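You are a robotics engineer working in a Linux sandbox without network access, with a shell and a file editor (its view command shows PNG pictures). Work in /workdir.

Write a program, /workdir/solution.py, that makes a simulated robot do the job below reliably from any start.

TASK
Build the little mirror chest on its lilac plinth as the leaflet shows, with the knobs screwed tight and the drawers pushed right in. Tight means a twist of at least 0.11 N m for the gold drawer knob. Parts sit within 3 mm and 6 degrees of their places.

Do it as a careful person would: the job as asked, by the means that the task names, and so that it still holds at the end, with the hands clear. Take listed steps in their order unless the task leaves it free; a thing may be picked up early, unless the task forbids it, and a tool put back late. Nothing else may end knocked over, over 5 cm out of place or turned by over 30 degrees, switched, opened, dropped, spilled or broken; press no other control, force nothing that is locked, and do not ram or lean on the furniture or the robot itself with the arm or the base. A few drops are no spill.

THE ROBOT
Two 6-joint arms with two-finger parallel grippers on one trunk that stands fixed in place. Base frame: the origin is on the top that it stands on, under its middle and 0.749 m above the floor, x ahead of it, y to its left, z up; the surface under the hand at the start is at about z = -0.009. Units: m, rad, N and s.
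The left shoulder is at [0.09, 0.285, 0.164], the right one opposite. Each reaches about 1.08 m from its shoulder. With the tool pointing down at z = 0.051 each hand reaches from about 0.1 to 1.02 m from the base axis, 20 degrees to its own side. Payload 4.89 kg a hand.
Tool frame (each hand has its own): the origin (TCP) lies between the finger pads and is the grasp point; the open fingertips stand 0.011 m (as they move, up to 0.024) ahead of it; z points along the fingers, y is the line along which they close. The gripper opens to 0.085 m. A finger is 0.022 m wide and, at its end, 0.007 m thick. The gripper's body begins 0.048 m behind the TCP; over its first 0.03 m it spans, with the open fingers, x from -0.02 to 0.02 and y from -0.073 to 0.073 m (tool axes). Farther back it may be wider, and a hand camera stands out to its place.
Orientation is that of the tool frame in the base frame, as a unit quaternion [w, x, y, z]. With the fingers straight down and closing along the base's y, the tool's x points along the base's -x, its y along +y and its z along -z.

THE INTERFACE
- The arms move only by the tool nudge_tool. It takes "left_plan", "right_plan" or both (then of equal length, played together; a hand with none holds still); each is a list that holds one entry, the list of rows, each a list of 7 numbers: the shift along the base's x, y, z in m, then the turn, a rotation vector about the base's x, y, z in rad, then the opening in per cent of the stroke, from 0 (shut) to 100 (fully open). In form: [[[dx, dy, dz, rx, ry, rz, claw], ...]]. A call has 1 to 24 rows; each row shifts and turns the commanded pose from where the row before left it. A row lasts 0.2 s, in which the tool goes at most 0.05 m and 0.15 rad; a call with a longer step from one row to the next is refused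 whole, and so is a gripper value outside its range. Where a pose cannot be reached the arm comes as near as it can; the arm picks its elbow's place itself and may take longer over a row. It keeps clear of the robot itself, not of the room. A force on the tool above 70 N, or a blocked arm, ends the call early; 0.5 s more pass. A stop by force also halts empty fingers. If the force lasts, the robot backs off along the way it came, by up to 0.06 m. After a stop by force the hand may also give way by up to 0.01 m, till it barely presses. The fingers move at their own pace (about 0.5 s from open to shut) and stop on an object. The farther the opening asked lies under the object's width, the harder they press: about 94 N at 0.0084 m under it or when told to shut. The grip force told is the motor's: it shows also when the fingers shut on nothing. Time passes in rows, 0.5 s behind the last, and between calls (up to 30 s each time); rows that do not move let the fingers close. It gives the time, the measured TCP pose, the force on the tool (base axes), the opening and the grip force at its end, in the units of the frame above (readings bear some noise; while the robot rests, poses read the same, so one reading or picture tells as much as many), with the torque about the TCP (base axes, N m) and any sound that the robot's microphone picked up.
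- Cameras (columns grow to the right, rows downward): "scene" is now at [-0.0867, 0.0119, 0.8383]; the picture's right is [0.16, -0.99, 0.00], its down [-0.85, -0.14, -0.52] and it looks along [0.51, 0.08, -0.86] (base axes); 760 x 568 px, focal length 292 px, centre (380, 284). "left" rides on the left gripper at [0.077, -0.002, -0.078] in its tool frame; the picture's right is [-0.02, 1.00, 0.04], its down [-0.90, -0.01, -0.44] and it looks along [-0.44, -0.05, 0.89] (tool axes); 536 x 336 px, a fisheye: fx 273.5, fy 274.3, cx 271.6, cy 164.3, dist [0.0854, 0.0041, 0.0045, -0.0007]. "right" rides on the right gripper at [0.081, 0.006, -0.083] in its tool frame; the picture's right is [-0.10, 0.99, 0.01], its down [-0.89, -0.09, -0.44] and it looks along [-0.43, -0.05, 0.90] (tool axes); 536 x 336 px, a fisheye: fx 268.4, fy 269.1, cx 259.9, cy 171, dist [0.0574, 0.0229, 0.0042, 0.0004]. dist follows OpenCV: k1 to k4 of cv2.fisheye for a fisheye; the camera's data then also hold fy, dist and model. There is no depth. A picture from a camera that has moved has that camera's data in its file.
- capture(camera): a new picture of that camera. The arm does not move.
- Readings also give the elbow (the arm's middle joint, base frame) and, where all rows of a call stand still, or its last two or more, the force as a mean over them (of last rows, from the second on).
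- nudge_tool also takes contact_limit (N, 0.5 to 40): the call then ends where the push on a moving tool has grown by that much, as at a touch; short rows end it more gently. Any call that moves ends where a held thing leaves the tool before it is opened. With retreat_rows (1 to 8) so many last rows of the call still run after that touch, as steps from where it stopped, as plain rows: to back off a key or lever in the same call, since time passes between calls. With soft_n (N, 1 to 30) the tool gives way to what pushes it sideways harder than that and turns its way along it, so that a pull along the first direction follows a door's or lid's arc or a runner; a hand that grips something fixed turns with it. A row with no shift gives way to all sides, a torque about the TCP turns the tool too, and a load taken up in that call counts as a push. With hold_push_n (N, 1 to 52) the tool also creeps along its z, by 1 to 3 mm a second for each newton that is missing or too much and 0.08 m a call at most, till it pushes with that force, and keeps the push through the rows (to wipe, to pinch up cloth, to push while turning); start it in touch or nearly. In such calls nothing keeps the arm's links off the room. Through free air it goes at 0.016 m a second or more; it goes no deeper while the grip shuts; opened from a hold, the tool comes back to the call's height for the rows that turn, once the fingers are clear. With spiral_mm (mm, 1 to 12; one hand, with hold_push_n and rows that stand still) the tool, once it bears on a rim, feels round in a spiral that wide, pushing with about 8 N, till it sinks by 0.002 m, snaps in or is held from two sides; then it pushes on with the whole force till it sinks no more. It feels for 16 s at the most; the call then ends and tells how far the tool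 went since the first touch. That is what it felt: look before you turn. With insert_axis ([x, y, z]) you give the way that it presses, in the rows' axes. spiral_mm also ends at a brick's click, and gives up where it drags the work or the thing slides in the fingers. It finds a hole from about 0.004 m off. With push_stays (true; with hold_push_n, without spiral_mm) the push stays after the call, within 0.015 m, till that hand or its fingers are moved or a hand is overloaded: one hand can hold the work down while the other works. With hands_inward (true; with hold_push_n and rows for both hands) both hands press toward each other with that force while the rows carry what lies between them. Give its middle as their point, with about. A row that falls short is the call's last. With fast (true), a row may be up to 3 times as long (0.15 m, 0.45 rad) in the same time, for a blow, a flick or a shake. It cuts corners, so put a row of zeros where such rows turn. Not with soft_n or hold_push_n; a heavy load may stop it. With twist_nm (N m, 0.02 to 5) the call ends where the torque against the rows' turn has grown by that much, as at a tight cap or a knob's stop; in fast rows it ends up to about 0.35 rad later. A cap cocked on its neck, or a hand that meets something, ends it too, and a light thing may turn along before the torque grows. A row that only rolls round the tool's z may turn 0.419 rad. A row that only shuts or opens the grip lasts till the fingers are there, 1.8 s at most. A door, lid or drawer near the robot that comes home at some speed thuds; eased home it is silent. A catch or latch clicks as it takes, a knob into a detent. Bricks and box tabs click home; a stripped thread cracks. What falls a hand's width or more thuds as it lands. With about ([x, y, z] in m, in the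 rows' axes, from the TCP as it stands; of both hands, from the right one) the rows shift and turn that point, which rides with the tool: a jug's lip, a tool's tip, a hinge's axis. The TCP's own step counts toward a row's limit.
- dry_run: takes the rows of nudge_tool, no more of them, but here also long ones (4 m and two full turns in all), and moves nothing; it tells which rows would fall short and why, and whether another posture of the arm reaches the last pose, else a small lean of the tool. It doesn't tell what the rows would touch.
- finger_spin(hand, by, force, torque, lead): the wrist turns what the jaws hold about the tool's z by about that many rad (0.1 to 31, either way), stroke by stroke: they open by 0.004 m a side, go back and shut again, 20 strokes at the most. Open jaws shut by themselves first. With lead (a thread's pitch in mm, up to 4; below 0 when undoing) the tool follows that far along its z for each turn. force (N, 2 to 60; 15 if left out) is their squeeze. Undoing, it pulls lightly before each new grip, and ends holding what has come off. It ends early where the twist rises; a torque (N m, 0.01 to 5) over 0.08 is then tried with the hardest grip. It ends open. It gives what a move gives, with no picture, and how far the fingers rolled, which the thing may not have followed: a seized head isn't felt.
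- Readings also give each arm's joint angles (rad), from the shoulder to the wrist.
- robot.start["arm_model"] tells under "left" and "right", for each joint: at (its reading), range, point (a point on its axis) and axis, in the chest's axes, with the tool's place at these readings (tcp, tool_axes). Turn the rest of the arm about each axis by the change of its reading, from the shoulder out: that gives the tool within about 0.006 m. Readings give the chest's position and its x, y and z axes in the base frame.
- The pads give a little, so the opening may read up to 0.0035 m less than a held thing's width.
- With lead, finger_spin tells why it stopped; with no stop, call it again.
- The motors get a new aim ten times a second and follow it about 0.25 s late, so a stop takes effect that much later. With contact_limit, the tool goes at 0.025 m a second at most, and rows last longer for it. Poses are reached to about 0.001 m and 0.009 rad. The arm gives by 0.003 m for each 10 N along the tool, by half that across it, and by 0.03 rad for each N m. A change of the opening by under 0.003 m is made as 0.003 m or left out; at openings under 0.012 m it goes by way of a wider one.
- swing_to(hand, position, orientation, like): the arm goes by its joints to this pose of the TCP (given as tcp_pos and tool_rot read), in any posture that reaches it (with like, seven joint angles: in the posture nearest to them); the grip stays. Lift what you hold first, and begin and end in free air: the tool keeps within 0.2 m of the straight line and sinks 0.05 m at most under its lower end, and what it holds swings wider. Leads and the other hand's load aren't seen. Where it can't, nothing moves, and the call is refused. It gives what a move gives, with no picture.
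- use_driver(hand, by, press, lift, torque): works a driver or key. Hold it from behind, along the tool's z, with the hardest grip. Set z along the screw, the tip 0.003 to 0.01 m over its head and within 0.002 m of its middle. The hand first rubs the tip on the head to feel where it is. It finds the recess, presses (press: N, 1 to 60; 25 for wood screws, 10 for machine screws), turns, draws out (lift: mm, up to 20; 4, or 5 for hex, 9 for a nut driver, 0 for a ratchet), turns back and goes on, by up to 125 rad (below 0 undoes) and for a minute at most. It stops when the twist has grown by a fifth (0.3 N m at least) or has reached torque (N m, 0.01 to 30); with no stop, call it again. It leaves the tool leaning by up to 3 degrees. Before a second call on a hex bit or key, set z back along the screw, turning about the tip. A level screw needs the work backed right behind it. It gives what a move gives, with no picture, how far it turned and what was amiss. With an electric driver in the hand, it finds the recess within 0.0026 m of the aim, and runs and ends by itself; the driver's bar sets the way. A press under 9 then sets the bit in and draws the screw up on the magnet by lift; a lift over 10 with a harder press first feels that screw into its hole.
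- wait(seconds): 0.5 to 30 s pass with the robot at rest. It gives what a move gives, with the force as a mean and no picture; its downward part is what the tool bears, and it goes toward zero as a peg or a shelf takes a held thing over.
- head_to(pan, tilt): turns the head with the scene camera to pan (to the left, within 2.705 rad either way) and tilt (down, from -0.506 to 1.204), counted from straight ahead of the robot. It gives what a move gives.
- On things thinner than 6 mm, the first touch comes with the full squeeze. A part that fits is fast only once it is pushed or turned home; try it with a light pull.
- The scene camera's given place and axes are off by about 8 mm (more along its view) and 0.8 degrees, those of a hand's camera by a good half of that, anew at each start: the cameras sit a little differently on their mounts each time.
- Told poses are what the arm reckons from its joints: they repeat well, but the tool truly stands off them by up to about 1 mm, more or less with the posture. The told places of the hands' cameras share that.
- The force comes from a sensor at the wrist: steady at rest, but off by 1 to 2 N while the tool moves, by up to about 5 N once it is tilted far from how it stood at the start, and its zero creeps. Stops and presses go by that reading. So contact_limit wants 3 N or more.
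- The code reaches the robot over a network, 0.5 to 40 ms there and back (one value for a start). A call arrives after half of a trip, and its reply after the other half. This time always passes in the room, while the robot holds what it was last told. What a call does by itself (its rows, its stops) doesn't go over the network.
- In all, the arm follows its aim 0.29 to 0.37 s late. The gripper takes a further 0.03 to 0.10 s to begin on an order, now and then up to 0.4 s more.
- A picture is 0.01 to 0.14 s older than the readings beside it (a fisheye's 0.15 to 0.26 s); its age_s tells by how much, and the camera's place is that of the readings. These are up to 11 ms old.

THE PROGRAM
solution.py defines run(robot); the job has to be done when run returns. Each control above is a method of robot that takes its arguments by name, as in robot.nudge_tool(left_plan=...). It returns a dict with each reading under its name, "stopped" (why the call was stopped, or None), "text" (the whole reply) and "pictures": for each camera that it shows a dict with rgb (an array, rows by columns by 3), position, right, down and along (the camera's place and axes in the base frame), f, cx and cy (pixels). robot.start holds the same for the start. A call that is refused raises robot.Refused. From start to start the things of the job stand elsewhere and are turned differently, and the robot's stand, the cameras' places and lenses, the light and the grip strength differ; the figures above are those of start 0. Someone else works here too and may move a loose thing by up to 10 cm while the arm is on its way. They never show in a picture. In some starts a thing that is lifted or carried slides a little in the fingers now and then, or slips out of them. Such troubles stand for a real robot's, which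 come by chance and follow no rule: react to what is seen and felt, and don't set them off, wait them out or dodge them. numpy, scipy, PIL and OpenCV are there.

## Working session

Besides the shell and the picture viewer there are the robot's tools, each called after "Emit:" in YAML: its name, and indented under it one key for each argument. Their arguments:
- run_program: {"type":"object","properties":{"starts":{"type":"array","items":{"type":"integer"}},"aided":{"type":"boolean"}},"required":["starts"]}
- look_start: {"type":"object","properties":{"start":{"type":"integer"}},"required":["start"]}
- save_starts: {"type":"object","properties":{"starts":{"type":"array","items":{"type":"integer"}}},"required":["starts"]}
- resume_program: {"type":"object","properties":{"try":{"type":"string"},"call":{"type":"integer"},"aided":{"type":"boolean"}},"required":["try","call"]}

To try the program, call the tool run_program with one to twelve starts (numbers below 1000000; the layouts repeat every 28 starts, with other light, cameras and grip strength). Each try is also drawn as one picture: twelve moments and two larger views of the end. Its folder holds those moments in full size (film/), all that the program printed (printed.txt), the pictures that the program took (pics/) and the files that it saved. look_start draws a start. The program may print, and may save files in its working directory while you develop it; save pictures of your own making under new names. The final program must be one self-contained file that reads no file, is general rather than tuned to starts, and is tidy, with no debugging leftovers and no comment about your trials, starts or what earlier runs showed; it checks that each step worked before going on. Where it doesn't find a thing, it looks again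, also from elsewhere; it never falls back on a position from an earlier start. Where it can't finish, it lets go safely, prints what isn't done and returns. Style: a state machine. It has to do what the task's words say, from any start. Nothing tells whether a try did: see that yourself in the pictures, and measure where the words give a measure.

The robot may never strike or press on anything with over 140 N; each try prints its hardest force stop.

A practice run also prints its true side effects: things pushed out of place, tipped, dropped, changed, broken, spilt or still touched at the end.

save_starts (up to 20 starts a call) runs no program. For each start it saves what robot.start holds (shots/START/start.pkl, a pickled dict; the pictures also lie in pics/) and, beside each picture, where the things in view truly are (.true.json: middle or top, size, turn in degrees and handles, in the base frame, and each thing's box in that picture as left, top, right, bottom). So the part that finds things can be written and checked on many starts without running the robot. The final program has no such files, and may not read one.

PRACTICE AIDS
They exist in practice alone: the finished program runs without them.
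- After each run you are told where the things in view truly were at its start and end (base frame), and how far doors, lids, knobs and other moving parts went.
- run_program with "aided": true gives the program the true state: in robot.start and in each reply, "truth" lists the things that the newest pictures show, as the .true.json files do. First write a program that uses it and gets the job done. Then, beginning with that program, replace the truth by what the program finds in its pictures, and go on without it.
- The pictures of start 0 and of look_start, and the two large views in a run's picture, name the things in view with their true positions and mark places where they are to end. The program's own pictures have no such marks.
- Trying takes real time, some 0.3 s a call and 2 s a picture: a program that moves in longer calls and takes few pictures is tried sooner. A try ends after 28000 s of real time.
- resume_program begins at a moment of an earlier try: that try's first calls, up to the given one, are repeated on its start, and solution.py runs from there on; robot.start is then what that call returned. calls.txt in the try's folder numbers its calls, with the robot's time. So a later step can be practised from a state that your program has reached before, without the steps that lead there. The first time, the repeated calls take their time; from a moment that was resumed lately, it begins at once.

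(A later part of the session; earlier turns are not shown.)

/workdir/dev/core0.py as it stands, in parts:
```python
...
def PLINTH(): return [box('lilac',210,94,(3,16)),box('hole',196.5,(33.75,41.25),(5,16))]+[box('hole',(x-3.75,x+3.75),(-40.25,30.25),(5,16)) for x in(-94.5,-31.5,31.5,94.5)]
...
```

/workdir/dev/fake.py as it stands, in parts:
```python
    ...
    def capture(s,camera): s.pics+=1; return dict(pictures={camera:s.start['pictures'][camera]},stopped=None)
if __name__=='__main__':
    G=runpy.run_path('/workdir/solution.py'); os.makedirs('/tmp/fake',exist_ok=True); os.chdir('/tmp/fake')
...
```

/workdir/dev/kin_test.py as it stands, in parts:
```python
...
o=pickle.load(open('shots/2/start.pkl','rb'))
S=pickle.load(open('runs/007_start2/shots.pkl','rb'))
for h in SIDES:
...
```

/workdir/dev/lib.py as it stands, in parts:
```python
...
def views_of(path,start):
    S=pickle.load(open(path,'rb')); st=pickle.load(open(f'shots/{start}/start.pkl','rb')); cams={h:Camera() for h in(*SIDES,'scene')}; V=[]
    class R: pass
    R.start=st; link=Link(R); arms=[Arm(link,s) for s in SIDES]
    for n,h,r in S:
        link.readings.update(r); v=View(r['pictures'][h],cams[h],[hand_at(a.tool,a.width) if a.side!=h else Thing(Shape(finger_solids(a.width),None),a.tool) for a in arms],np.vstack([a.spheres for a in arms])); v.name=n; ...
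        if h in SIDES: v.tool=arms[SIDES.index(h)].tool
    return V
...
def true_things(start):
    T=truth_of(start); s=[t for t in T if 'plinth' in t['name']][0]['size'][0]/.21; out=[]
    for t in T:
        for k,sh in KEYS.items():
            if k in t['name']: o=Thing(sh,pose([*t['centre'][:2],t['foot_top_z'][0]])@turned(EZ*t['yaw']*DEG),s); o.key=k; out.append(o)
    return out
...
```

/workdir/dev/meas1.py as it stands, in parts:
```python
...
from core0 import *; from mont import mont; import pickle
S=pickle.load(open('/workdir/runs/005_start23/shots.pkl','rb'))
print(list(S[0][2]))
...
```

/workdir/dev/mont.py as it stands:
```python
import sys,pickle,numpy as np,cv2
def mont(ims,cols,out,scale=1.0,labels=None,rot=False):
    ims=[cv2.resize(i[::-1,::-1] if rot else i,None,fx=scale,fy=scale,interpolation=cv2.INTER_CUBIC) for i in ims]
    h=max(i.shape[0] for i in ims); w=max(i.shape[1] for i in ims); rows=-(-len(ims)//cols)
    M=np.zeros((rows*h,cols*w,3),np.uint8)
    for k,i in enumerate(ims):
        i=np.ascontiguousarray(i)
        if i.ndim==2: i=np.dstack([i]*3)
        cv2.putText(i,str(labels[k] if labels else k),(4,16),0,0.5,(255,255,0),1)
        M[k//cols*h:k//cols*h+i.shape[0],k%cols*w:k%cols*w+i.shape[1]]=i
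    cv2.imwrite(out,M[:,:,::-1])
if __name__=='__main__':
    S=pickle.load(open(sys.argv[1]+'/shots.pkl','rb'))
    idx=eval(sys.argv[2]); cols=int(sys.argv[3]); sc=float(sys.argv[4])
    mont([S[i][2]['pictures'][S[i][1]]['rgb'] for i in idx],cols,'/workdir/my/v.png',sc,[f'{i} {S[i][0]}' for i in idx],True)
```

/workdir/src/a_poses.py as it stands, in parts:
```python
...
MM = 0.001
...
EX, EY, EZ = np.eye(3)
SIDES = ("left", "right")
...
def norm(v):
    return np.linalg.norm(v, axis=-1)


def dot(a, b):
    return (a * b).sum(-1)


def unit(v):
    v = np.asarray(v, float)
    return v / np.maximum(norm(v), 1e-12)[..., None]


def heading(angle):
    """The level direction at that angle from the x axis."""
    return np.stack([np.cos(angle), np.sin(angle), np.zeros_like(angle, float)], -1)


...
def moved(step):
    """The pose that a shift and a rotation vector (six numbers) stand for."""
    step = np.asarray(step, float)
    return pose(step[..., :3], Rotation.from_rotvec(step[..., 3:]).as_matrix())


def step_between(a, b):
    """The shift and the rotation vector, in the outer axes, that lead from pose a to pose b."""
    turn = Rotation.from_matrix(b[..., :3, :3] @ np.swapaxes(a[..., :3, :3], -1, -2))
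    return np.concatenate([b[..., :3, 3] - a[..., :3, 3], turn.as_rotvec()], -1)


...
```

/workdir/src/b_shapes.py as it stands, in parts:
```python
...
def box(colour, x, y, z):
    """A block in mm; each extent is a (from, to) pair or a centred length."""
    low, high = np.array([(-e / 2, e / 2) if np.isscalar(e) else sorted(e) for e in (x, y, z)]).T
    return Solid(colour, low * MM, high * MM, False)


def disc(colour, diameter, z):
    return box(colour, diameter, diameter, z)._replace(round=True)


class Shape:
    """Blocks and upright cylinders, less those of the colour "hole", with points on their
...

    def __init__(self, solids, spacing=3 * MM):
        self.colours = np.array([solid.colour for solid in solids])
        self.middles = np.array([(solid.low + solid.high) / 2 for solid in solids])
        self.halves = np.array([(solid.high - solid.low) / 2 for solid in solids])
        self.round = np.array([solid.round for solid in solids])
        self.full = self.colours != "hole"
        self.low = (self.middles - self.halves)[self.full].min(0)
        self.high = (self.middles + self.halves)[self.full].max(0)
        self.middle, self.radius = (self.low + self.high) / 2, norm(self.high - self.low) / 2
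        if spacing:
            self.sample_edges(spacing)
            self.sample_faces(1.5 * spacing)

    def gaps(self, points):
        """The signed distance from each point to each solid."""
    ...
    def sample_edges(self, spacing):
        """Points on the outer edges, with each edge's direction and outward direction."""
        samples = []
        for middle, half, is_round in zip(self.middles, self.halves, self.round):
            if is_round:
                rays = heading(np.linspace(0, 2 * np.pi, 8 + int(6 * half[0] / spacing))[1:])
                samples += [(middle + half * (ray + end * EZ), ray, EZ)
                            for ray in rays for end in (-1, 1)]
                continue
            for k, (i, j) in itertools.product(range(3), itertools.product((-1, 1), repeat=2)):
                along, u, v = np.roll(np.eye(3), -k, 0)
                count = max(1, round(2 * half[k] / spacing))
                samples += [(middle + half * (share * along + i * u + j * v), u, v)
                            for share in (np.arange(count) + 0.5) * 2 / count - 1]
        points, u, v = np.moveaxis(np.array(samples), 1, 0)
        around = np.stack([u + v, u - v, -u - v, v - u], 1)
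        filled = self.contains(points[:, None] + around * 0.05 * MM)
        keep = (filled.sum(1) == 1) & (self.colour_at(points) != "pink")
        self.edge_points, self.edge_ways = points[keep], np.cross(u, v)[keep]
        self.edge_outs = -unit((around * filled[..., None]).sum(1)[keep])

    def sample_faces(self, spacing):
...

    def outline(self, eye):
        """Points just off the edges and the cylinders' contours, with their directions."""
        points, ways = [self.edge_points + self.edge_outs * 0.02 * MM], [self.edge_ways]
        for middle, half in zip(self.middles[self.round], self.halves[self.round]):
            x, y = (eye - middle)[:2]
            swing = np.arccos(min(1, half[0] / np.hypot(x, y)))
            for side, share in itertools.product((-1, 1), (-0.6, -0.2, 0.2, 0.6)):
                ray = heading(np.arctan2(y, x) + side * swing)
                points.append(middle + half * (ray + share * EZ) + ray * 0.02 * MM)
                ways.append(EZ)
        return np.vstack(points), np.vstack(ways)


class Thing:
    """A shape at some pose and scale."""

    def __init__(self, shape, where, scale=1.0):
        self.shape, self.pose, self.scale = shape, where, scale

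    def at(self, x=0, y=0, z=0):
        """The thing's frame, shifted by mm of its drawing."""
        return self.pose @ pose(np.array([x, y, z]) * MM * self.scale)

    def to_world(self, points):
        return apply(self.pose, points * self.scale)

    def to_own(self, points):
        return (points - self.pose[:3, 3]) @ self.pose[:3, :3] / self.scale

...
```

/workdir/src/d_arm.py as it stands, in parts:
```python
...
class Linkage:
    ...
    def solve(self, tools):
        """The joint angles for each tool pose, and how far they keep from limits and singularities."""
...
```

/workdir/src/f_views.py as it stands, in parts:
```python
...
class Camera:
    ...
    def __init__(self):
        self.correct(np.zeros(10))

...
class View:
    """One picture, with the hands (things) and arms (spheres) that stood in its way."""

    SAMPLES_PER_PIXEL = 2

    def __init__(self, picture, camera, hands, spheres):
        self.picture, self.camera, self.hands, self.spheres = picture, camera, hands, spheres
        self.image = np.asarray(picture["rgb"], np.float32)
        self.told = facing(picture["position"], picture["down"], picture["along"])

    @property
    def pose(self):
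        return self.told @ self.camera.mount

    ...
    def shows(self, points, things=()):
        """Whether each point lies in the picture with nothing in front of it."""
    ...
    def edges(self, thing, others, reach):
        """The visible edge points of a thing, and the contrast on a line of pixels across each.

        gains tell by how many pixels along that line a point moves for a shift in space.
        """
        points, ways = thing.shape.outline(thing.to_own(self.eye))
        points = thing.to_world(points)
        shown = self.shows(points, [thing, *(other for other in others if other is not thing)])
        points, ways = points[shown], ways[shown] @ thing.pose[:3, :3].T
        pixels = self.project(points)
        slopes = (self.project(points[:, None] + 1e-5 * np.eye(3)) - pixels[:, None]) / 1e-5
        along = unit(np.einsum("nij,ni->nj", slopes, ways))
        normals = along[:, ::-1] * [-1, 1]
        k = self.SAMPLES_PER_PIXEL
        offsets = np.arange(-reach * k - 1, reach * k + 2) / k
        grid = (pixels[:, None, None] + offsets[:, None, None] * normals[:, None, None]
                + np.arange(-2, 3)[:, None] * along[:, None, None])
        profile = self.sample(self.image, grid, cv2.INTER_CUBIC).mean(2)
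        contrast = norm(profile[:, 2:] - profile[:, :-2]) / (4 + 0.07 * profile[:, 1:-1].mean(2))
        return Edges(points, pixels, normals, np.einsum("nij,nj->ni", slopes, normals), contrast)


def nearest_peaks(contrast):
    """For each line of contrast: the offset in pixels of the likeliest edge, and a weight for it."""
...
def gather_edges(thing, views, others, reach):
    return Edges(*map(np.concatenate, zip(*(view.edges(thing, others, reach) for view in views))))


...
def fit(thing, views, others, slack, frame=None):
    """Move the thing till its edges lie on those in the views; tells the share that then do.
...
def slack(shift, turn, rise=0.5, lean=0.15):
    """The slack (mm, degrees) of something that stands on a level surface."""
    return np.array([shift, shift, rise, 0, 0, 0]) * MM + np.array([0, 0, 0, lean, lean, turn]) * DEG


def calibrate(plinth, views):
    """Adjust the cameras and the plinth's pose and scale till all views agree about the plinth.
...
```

View /workdir/my/v.png

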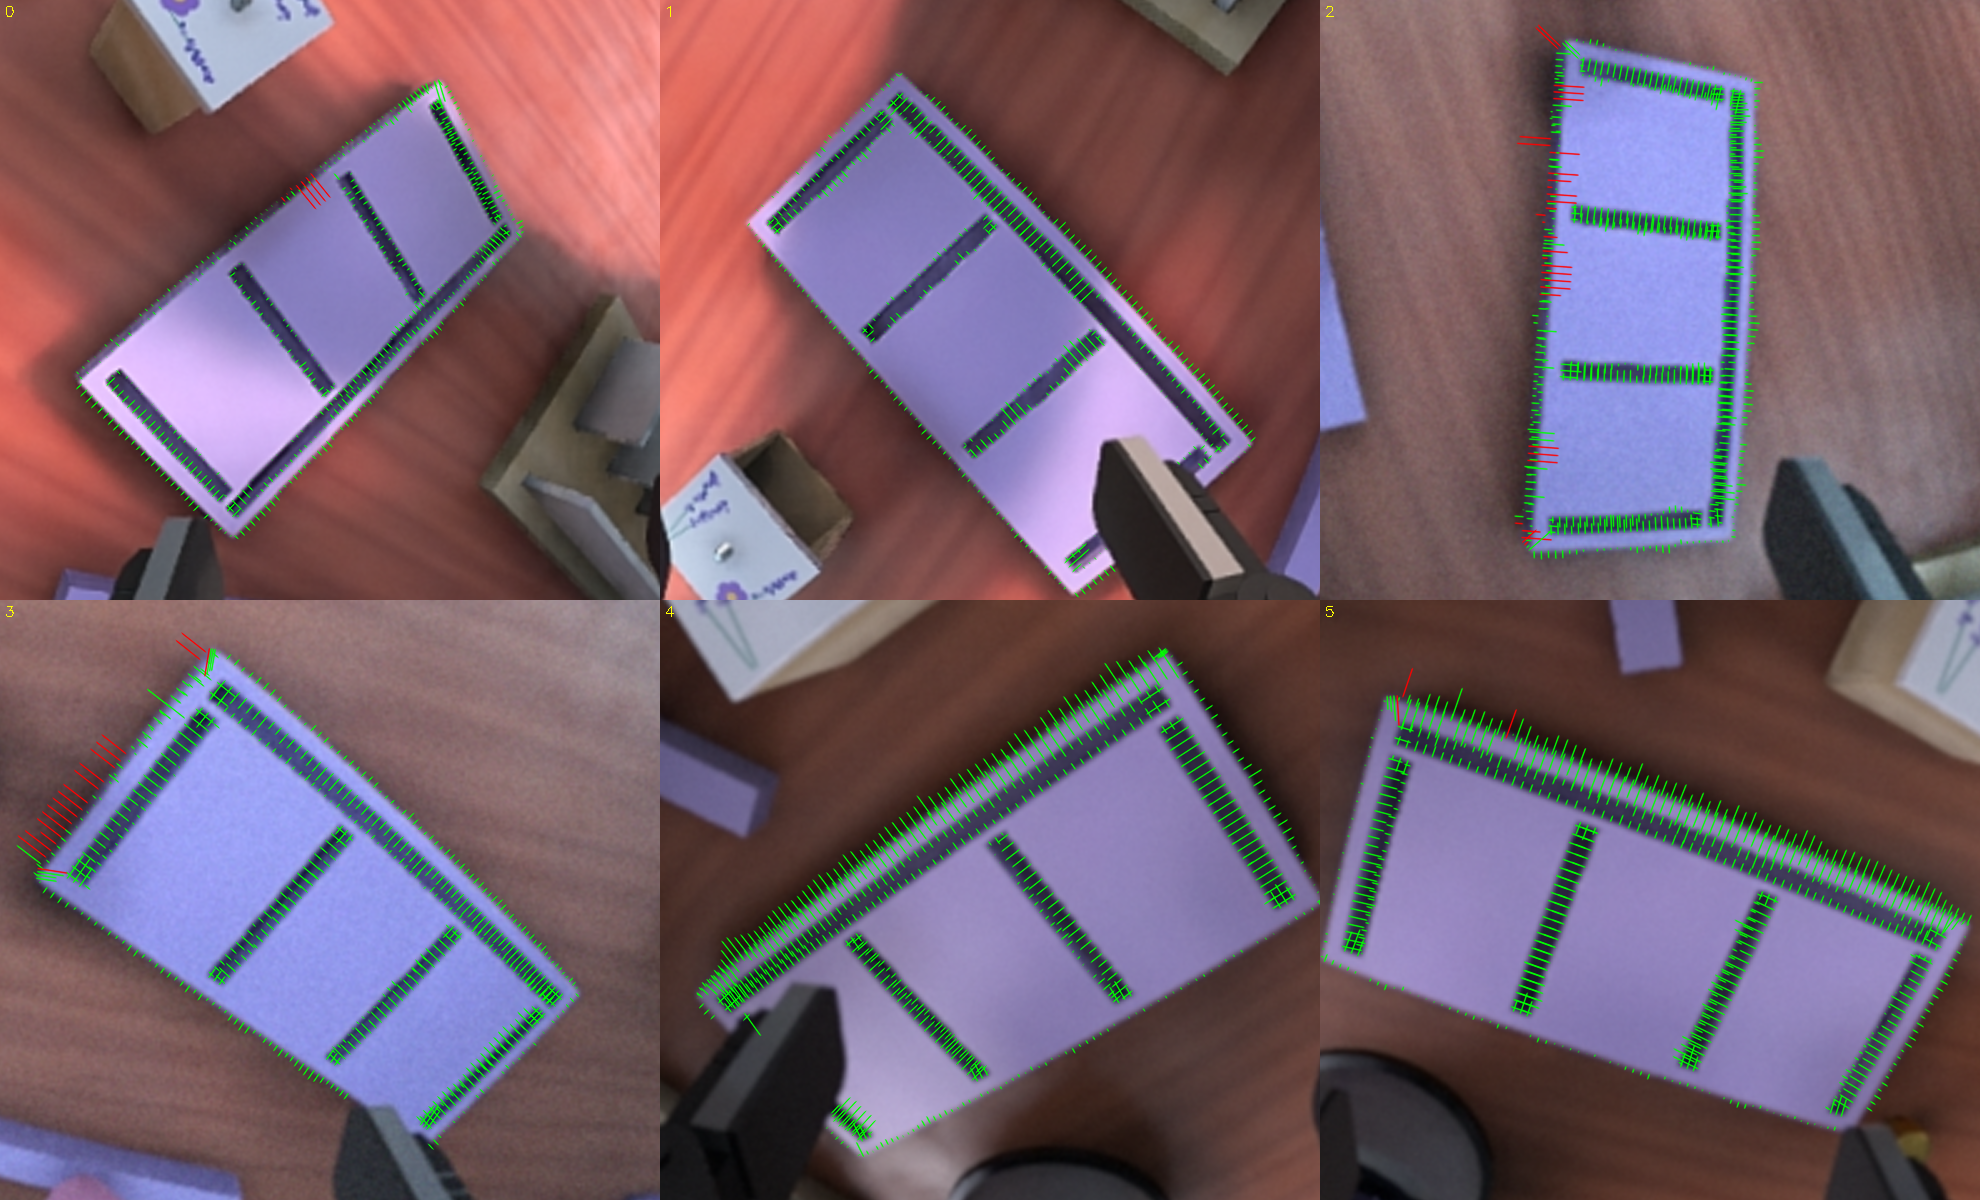

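```bash
cd /workdir; python3 - <<'EOF'
import re
p='src/f_views.py'; s=open(p).read()
s=s.replace('SAMPLES_PER_PIXEL = 2\n','SAMPLES_PER_PIXEL, GAMMA = 2, 2.2\n')
s=s.replace('self.image = np.asarray(picture["rgb"], np.float32)','self.image = (np.asarray(picture["rgb"], np.float32) / 255) ** self.GAMMA')
s=s.replace('''        contrast = norm(profile[:, 2:] - profile[:, :-2]) / (4 + 0.07 * profile[:, 1:-1].mean(2))
''','''        level = ndimage.maximum_filter1d(profile.mean(2), 6 * k + 1)[:, 1:-1].clip(0.003)
        contrast = norm(profile[:, 2:] - profile[:, :-2]) / (0.025 * np.sqrt(level) + 0.08 * level)
''')
open(p,'w').write(s)
EOF
cat > dev/t_cal.py <<'EOF'
from lib import *
for s in (3,22,15,25,16,10):
    for View.GAMMA in (1.6,2.2,2.8):
        V=views_of(f'runs/013_start{s}/shots.pkl',s); t=[t for t in true_things(s) if t.key=='plinth'][0]; T0=t.pose.copy(); s0=t.scale
        cal=[v for v in V if v.name.startswith('cal')]
        t.pose=T0@moved([.004,-.004,.003,0,0,.03]); t.scale=s0*1.02; t0=time.time()
        e=calibrate(t,cal); dt=time.time()-t0
        E={h:[] for h in SIDES}
        for v in cal:
            p=Thing(PLINTH,t.pose,t.scale); fit(p,[v],(),slack(3,1,3,.2)); E[v.side].append(step_between(t.pose,p.pose)*1000)
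        print(s,View.GAMMA,'L %.1f/%.1f'%(t.scale*210,s0*210),'d',np.round(step_between(T0,t.pose)[:3]*1000,1),'err %.2f %.2f'%(np.median(e),e.max()),*[np.round(np.std(E[h],0)[[0,1,2,5]],2) for h in SIDES],np.round(np.mean(E['left'],0)-np.mean(E['right'],0),1)[:3],np.round(cal[0].camera.mount[:3,3]*1000,1),np.round(cal[-1].camera.mount[:3,3]*1000,1))
EOF
python3 dev/t_cal.py
```

```text
3 1.6 L 213.8/214.0 d [ 0.1 -0.2  0.6] err 0.16 0.26 [0.09 0.07 0.15 0.72] [0.11 0.08 0.12 0.52] [ 0.5 -0.7  0. ] [2.4 1.9 1.8] [ 1.5 -0.5  0. ]
3 2.2 L 213.5/214.0 d [ 0.1 -0.2  0.6] err 0.22 0.33 [0.11 0.08 0.16 0.74] [0.12 0.09 0.14 0.55] [ 0.5 -0.7 -0. ] [2.3 2.  2. ] [ 1.4 -0.5  0.5]
3 2.8 L 213.2/214.0 d [ 0.1 -0.2  0.6] err 0.28 0.38 [0.14 0.08 0.18 0.72] [0.13 0.1  0.16 0.57] [ 0.5 -0.7 -0.1] [2.2 2.1 2.4] [ 1.4 -0.5  1. ]
22 1.6 L 215.6/216.0 d [-0.7  0.3  0.1] err 0.14 0.21 [0.08 0.08 0.18 0.56] [0.16 0.1  0.25 0.59] [-0.3  0.4  0.1] [  2.7  -0.1 -15.6] [ 1.5  2.1 -0.9]
22 2.2 L 215.3/216.0 d [-0.7  0.3  0. ] err 0.22 0.32 [0.08 0.1  0.19 0.56] [0.19 0.11 0.31 0.68] [-0.3  0.4  0.2] [  2.8  -0.1 -15.4] [ 1.4  2.2 -1.2]
22 2.8 L 214.9/216.0 d [-0.7  0.2 -0. ] err 0.27 0.42 [0.1  0.11 0.22 0.57] [0.23 0.13 0.39 0.66] [-0.3  0.4  0.3] [  2.9   0.1 -15.3] [ 1.3  2.1 -1.3]
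15 1.6 L 194.1/194.0 d [-0.1 -0.7  0.1] err 0.16 0.24 [0.14 0.14 0.15 0.67] [0.09 0.16 0.23 0.53] [0.2 0.2 1. ] [-0.2 -0.6  0.5] [-1.2 -1.4  3.8]
15 2.2 L 193.9/194.0 d [-0.2 -0.7  0.1] err 0.21 0.27 [0.14 0.13 0.14 0.71] [0.09 0.17 0.25 0.53] [0.2 0.2 1. ] [-0.2 -0.6  0.6] [-1.2 -1.5  3.9]
15 2.8 L 193.5/194.0 d [-0.2 -0.7  0.1] err 0.29 0.36 [0.15 0.13 0.14 0.76] [0.1  0.17 0.25 0.51] [0.2 0.2 1. ] [-0.1 -0.6  0.5] [-1.4 -1.6  3.9]
25 1.6 L 197.5/197.0 d [-0.6 -0.7  0.2] err 0.18 0.79 [0.11 0.14 0.3  0.84] [0.33 0.33 0.4  1.21] [-0.8  0.4  0.1] [ 1.9 -5.4  6.9] [-2.3 -1.8  0.8]
25 2.2 L 197.3/197.0 d [-0.6 -0.7  0.2] err 0.23 0.80 [0.13 0.16 0.31 0.96] [0.32 0.33 0.4  1.28] [-0.8  0.4  0.1] [ 1.7 -5.6  7.1] [-2.4 -1.8  0.9]
25 2.8 L 197.0/197.0 d [-0.6 -0.7  0.2] err 0.28 0.83 [0.15 0.19 0.32 1.08] [0.31 0.33 0.41 1.31] [-0.8  0.4  0. ] [ 1.6 -5.6  7.3] [-2.5 -1.8  1.1]
16 1.6 L 195.8/196.0 d [ 0.  -0.  -0.1] err 0.16 0.34 [0.17 0.12 0.32 0.71] [0.15 0.17 0.2  0.61] [-0.2 -0.3 -0.4] [ 2.4 -4.9  3. ] [ 3.1 -0.8  8.1]
16 2.2 L 195.5/196.0 d [ 0.  -0.  -0.1] err 0.23 0.37 [0.17 0.12 0.34 0.78] [0.17 0.17 0.19 0.7 ] [-0.2 -0.3 -0.4] [ 2.4 -4.8  3.2] [ 3.  -0.8  8.3]
16 2.8 L 195.3/196.0 d [ 0.  -0.  -0.1] err 0.29 0.42 [0.18 0.12 0.37 0.86] [0.19 0.18 0.21 0.82] [-0.2 -0.3 -0.3] [ 2.4 -4.8  3.6] [ 2.9 -0.7  8.4]
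10 1.6 L 200.0/200.0 d [-0.3  0.7  0.1] err 0.18 0.23 [0.07 0.08 0.18 0.69] [0.15 0.09 0.2  0.47] [-0.1 -0.2  0.1] [ 6.1 -2.8  8.7] [ 2.8  2.  -2.9]
10 2.2 L 199.8/200.0 d [-0.3  0.7  0.2] err 0.22 0.28 [0.07 0.07 0.17 0.59] [0.16 0.1  0.24 0.47] [-0.1 -0.2  0.2] [ 6.  -2.7  8.8] [ 2.8  2.  -2.8]
10 2.8 L 199.6/200.0 d [-0.3  0.7  0.2] err 0.26 0.31 [0.07 0.08 0.17 0.47] [0.18 0.12 0.28 0.5 ] [-0.1 -0.2  0.2] [ 5.9 -2.6  8.8] [ 2.7  2.  -2.6]
```

```bash
cd /workdir; cat > dev/dims.py <<'EOF'
from lib import *
def dims(items,label=''):
    """items: (thing, views, others, slack). prints face offsets in nominal mm"""
    sh=items[0][0].shape; n=6*len(sh.middles); A=[];D=[];W=[]; N=n+6*len(items); sig=np.r_[np.full(n,.001),np.concatenate([i[3] for i in items])]
    for i,(t,vs,oth,_) in enumerate(items):
        E=gather_edges(t,vs,oth,2); o,w=nearest_peaks(E.contrast); p=t.to_own(E.points); g=E.gains@t.pose[:3,:3]*t.scale; a=np.zeros((len(o),N))
        on=np.abs(sh.gaps(p))<1e-4; rel=p[:,None]-sh.middles
        for b in range(len(sh.middles)):
            for k in range(3):
                for e in(0,1):
                    if sh.round[b] and k<2:
                        if k==0 and e==1: a[:,6*b+1]=on[:,b]*dot(unit(rel[:,b]*[1,1,0]),g)
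                        continue
                    f=sh.middles[b,k]+(2*e-1)*sh.halves[b,k]
                    if not sh.full[b] and (np.abs(sh.middles[sh.full,k]+(2*e-1)*sh.halves[sh.full,k]-f)<1e-5).any(): continue
                    a[:,6*b+2*k+e]=on[:,b]*(np.abs(p[:,k]-f)<1e-4)*g[:,k]*((np.abs(np.abs(rel[:,b])-sh.halves[b])<1e-4).sum(1)>=2-sh.round[b])
        for k in range(3):  # hole rims ride on the face they are cut in
            for b in np.flatnonzero(sh.full):
                for e in(0,1):
                    m=on[:,b]&on[:,~sh.full].any(1)&(np.abs(p[:,k]-sh.middles[b,k]-(2*e-1)*sh.halves[b,k])<1e-4); a[m,6*b+2*k+e]=g[m,k]
        a[:,n+6*i:n+6*i+6]=np.c_[E.gains,np.cross(E.points-t.pose[:3,3],E.gains)]; A.append(a); D.append(o); W.append(w)
    A=np.vstack(A)*sig; D=np.hstack(D); W=np.hstack(W); x=np.zeros(N)
    for c in(2,1,.7,.5,.5): w=W/(1+((D-A@x)/c)**2)**2; x=np.linalg.solve(A.T@(A*w[:,None])+np.eye(N),A.T@(w*D))
    print(label,len(D),'med %.2f -> %.2f'%(np.median(np.abs(D)),np.median(np.abs(D-A@x)))); x=(x*sig)[:n].reshape(-1,3,2)
    for b in range(len(x)):
        f=(np.c_[sh.middles[b]-sh.halves[b],sh.middles[b]+sh.halves[b]]+x[b])*1000
        if np.abs(x[b]).max()>1e-6: print('   ',sh.colours[b],*(['dia %.2f'%(2*f[0,1])] if sh.round[b] else ['%.2f@%.2f'%(np.ptp(f[k]),f[k].mean()) for k in(0,1)]),'z',f[2].round(2))
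if __name__=='__main__':
    I={}; sets=[]
    for path,s in [('005_start23',23),('007_start2',2)]+[(f'013_start{s}',s) for s in(3,22,15,25,16,10)]:
        V=[v for v in views_of(f'runs/{path}/shots.pkl',s) if v.name!='claw']; Th=true_things(s); pl=[t for t in Th if t.key=='plinth'][0]; H=[v for v in V if v.side!='scene']
        calibrate(pl,[v for v in H if v.shows(pl.to_world(PLINTH.edge_points+EZ*.02),Th).mean()>.75])
        for t in Th: t.scale=pl.scale; t.pose[2,3]=pl.pose[2,3]+(5*MM*pl.scale if t.key in('short','long','post','pane') else 0)
        for t in Th:
            for h in SIDES:
                vs=sorted([v for v in H if v.side==h and norm(v.eye-t.middle)<.3],key=lambda v:norm(v.eye-t.middle))
                vs=[v for v in vs if len(v.edges(t,Th,1).points)>.3*len(t.shape.edge_points)][:8]
                if len(vs)>=3:
                    u=Thing(t.shape,t.pose,t.scale); oth=[o for o in Th if o is not t]; fit(u,vs,oth,slack(1.5,1,.1,.1)); I.setdefault(t.key,[]).append((u,vs,oth,slack(.3,.3,.03,.1)))
        sets.append((s,V,Th))
    pickle.dump([(s,[(c.mount,c.zoom,c.bulge,c.slip) for c in[[v.camera for v in V if v.side==h][0] for h in SIDES]],[(t.key,t.pose,t.scale) for t in Th]) for s,V,Th in sets],open('my/sets.pkl','wb'))
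    for k,it in I.items(): dims(it,f'{k} x{len(it)}')
EOF
python3 dev/dims.py
```

```text
plinth x16 72399 med 0.26 -> 0.16
    lilac 210.05@0.01 93.77@-0.02 z [ 3.35 15.93]
    hole 197.37@0.00 8.05@37.57 z [10. 16.]
    hole 8.03@-94.69 71.17@-5.03 z [10. 16.]
    hole 8.05@-31.57 71.21@-5.03 z [10. 16.]
    hole 8.06@31.56 71.16@-5.02 z [10. 16.]
    hole 8.01@94.69 71.15@-5.04 z [10. 16.]
short x18 10789 med 0.50 -> 0.42
    white 6.18@0.10 69.40@0.01 z [-0.19 56.73]
long x2 3300 med 0.56 -> 0.53
    white 195.40@-0.09 6.35@-0.12 z [-0.27 56.74]
chest top x2 4744 med 0.40 -> 0.31
    lilac 209.84@-0.07 94.01@-0.08 z [0.92 7.87]
    lilac 144.01@-0.01 23.92@20.09 z [ 8.   25.91]
    hole 10.87@-56.02 10.95@19.94 z [15. 26.]
    hole 10.88@56.04 10.95@20.02 z [15. 26.]
floral x21 30528 med 0.40 -> 0.30
    wood 52.76@0.00 40.78@-1.42 z [ 1.75 66.  ]
    white 53.94@-0.05 43.89@-0.05 z [66.72 72.16]
    steel dia 4.80 z [72.   79.56]
    hole 47.45@-0.03 38.00@0.00 z [ 2.89 66.  ]
post x5 7568 med 0.40 -> 0.32
    white 15.76@0.02 15.70@-0.03 z [10.9  84.02]
    hole 6.01@4.99 6.49@-0.02 z [10. 84.]
    wood 6.91@-2.57 7.01@0.09 z [84.   90.94]
    wood 10.03@0.01 9.88@0.04 z [ 0.05 10.  ]
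pane x2 2517 med 0.49 -> 0.46
    mirror 106.65@-0.02 4.66@0.02 z [-0.12 71.05]
rail x14 10521 med 0.34 -> 0.21
    lilac 139.84@0.03 17.72@-0.02 z [ 0.89 16.02]
knob x11 4893 med 0.59 -> 0.48
    gold dia 19.71 z [ 7.23 17.43]
    gold dia 14.42 z [0.42 7.  ]
```

```bash
cd /workdir; python3 - <<'EOF'
import sys,pickle,glob; sys.path.insert(0,'dev'); from mont import *
S=pickle.load(open('runs/008_start2/shots.pkl','rb')); S2=pickle.load(open('runs/005_start23/shots.pkl','rb'))
g=lambda s:s[2]['pictures'][s[1]]['rgb']
mont([g(S[0]),g(S[7]),g(S[15]),g(S2[13]),g(S[16]),g(S[18])],2,'my/v.png',1.6,None,True)
EOF
```

```text
(no output)
```

View /workdir/my/v.png

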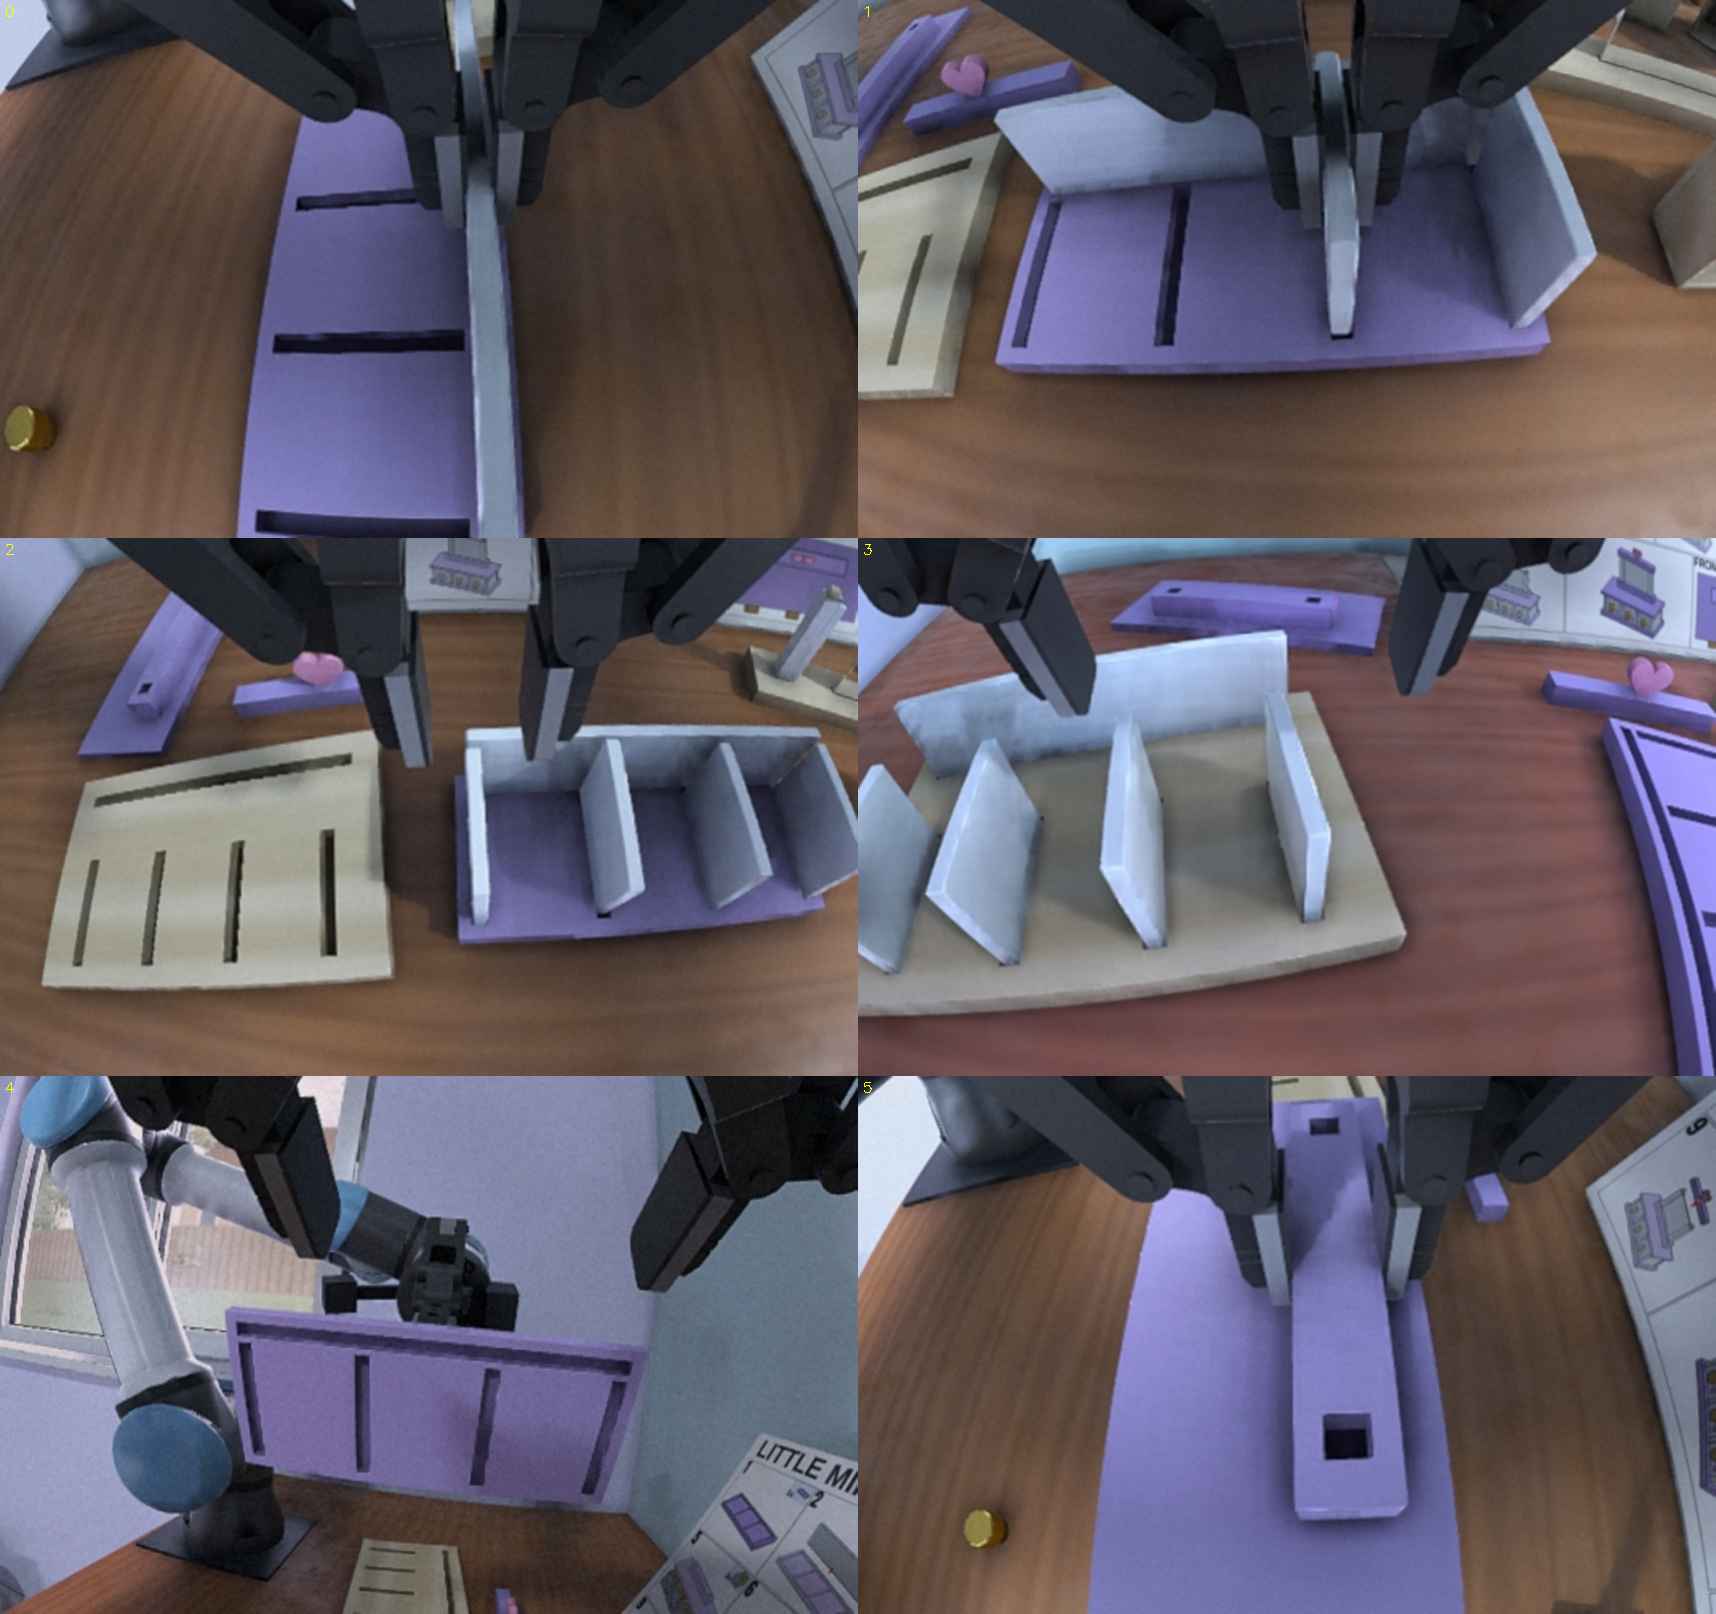

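```bash
cd /workdir; python3 - <<'EOF'
p='src/b_shapes.py'; s=open(p).read()
s=s.replace('''    def __init__(self, solids, spacing=3 * MM):
''','''    def __init__(self, solids, spacing=3 * MM, rounding=0.0):
        self.solids, self.rounding = solids, rounding
''')
s=s.replace('''        self.edge_points, self.edge_ways = points[keep], np.cross(u, v)[keep]
        self.edge_outs = -unit((around * filled[..., None]).sum(1)[keep])
''','''        out = -(around * filled[..., None]).sum(1)
        self.edge_points, self.edge_ways = points[keep], np.cross(u, v)[keep]
        self.edge_faces = np.stack([w * dot(w, out)[:, None] for w in (u, v)], 1)[keep]
''')
s=s.replace("with each edge's direction and outward direction","with each edge's direction and its two faces' normals")
a=s.index('    def outline'); b=s.index('\n\nclass Thing')
s=s[:a]+'''    def outline(self, eye):
        """The edges and the cylinders' contours as seen from the eye: points where they appear,
        points just off the surface there, and their directions."""
        views = dot(self.edge_faces, (eye - self.edge_points)[:, None])
        shares = unit(np.where((views > 0).all(1, keepdims=True), 1, np.abs(views[:, ::-1])))
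        points = [self.edge_points + self.rounding * ((shares - 1)[..., None] * self.edge_faces).sum(1)]
        outside, ways = [self.edge_points + self.edge_faces.sum(1) * 0.02 * MM], [self.edge_ways]
        for middle, half in zip(self.middles[self.round], self.halves[self.round]):
            x, y = (eye - middle)[:2]
            swing = np.arccos(min(1, half[0] / np.hypot(x, y)))
            rays = heading(np.arctan2(y, x) + np.repeat([-swing, swing], 4))
            points.append(middle + half * (rays + np.tile([-0.6, -0.2, 0.2, 0.6], 2)[:, None] * EZ))
            outside.append(points[-1] + rays * 0.02 * MM)
            ways.append(np.tile(EZ, (8, 1)))
        return np.vstack(points), np.vstack(outside), np.vstack(ways)
'''+s[b:]
open(p,'w').write(s)
p='src/f_views.py'; s=open(p).read()
s=s.replace('''        points, ways = thing.shape.outline(thing.to_own(self.eye))
        points = thing.to_world(points)
        shown = self.shows(points, [thing, *(other for other in others if other is not thing)])
        points, ways = points[shown], ways[shown] @ thing.pose[:3, :3].T
''','''        points, outside, ways = thing.shape.outline(thing.to_own(self.eye))
        shown = self.shows(thing.to_world(outside), [thing, *(other for other in others if other is not thing)])
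        points, ways = thing.to_world(points[shown]), ways[shown] @ thing.pose[:3, :3].T
''')
open(p,'w').write(s)
EOF
cat > src/c_parts.py <<'EOF'


# ------------------------------------------------------------------ the kit, in mm at scale 1

WALL_XS, BAY_XS, POST_XS = (-94.5, -31.5, 31.5, 94.5), (-63, 0, 63), (-56, 56)


def slots(z):
    return [box("hole", 197, (33.5, 41.5), z)] + [box("hole", (x - 4, x + 4), (-40.5, 30.5), z) for x in WALL_XS]


PLINTH = Shape([box("lilac", 209.7, 93.7, (3.2, 16)), *slots((10, 16))])
LONG_WALL = Shape([box("white", 196, 7, (0, 57))], rounding=1.3 * MM)
SHORT_WALL = Shape([box("white", 7, 70, (0, 57))], 2 * MM, 1.3 * MM)
TOP = Shape([box("lilac", 209.7, 93.8, (0, 8)), box("lilac", 143.8, (8.1, 31.9), (8, 26)), *slots((0, 5))]
            + [box("hole", (x - 5.45, x + 5.45), (14.55, 25.45), (15, 26)) for x in POST_XS])
DRAWER = Shape([box("wood", 53, (-22, 19), (0, 66)), box("white", 54, 44, (66, 72)),
                disc("steel", 5, (72, 80)), box("hole", 47, (-19, 19), (3, 66))], 2 * MM, 0.4 * MM)
KNOB = Shape([disc("gold", 20.8, (7, 18)), disc("gold", 14.5, (0, 7))], 1.5 * MM, 1.5 * MM)
POST = Shape([box("white", 16, 16, (10, 84)), box("hole", (2, 8), 6.2, (10, 84)),
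              box("wood", (-6, 1), 7, (84, 91)), box("wood", 10, 10, (0, 10))], 2 * MM, 0.5 * MM)
PANE = Shape([box("mirror", 107, 5, (0, 71))], rounding=0.6 * MM)
RAIL = Shape([box("lilac", 140, 18, (0, 16)), box("pink", 30, 8, (16, 41.6))], rounding=0.5 * MM)
WALL_RACK = Shape([box("wood", 230, 150, (0, 14))])
POST_RACK = Shape([box("wood", 250, 50, (0, 14))])
EOF
python3 dev/dims.py
```

```text
plinth x16 72634 med 0.15 -> 0.15
    lilac 209.75@0.01 93.63@-0.02 z [ 3.41 15.98]
    hole 197.04@0.00 8.01@37.51 z [10. 16.]
    hole 8.00@-94.54 71.02@-5.02 z [10. 16.]
    hole 8.01@-31.52 71.05@-5.01 z [10. 16.]
    hole 8.01@31.52 71.01@-5.00 z [10. 16.]
    hole 7.97@94.54 71.00@-5.02 z [10. 16.]
short x18 16244 med 0.43 -> 0.42
long x2 3291 med 0.48 -> 0.47
chest top x2 4792 med 0.36 -> 0.29
    lilac 209.48@-0.02 93.86@-0.04 z [0.98 7.95]
    lilac 143.76@-0.01 23.89@20.06 z [ 8.   25.96]
    hole 10.86@-55.91 10.98@19.94 z [15. 26.]
    hole 10.87@55.95 10.89@20.03 z [15. 26.]
floral x21 30544 med 0.37 -> 0.36
    steel dia 4.80 z [72.   79.67]
post x5 7475 med 0.32 -> 0.32
pane x2 2516 med 0.45 -> 0.44
rail x14 10515 med 0.26 -> 0.26
knob x11 5046 med 0.53 -> 0.50
    gold dia 20.06 z [ 7.   17.74]
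    gold dia 14.81 z [0. 7.]
```

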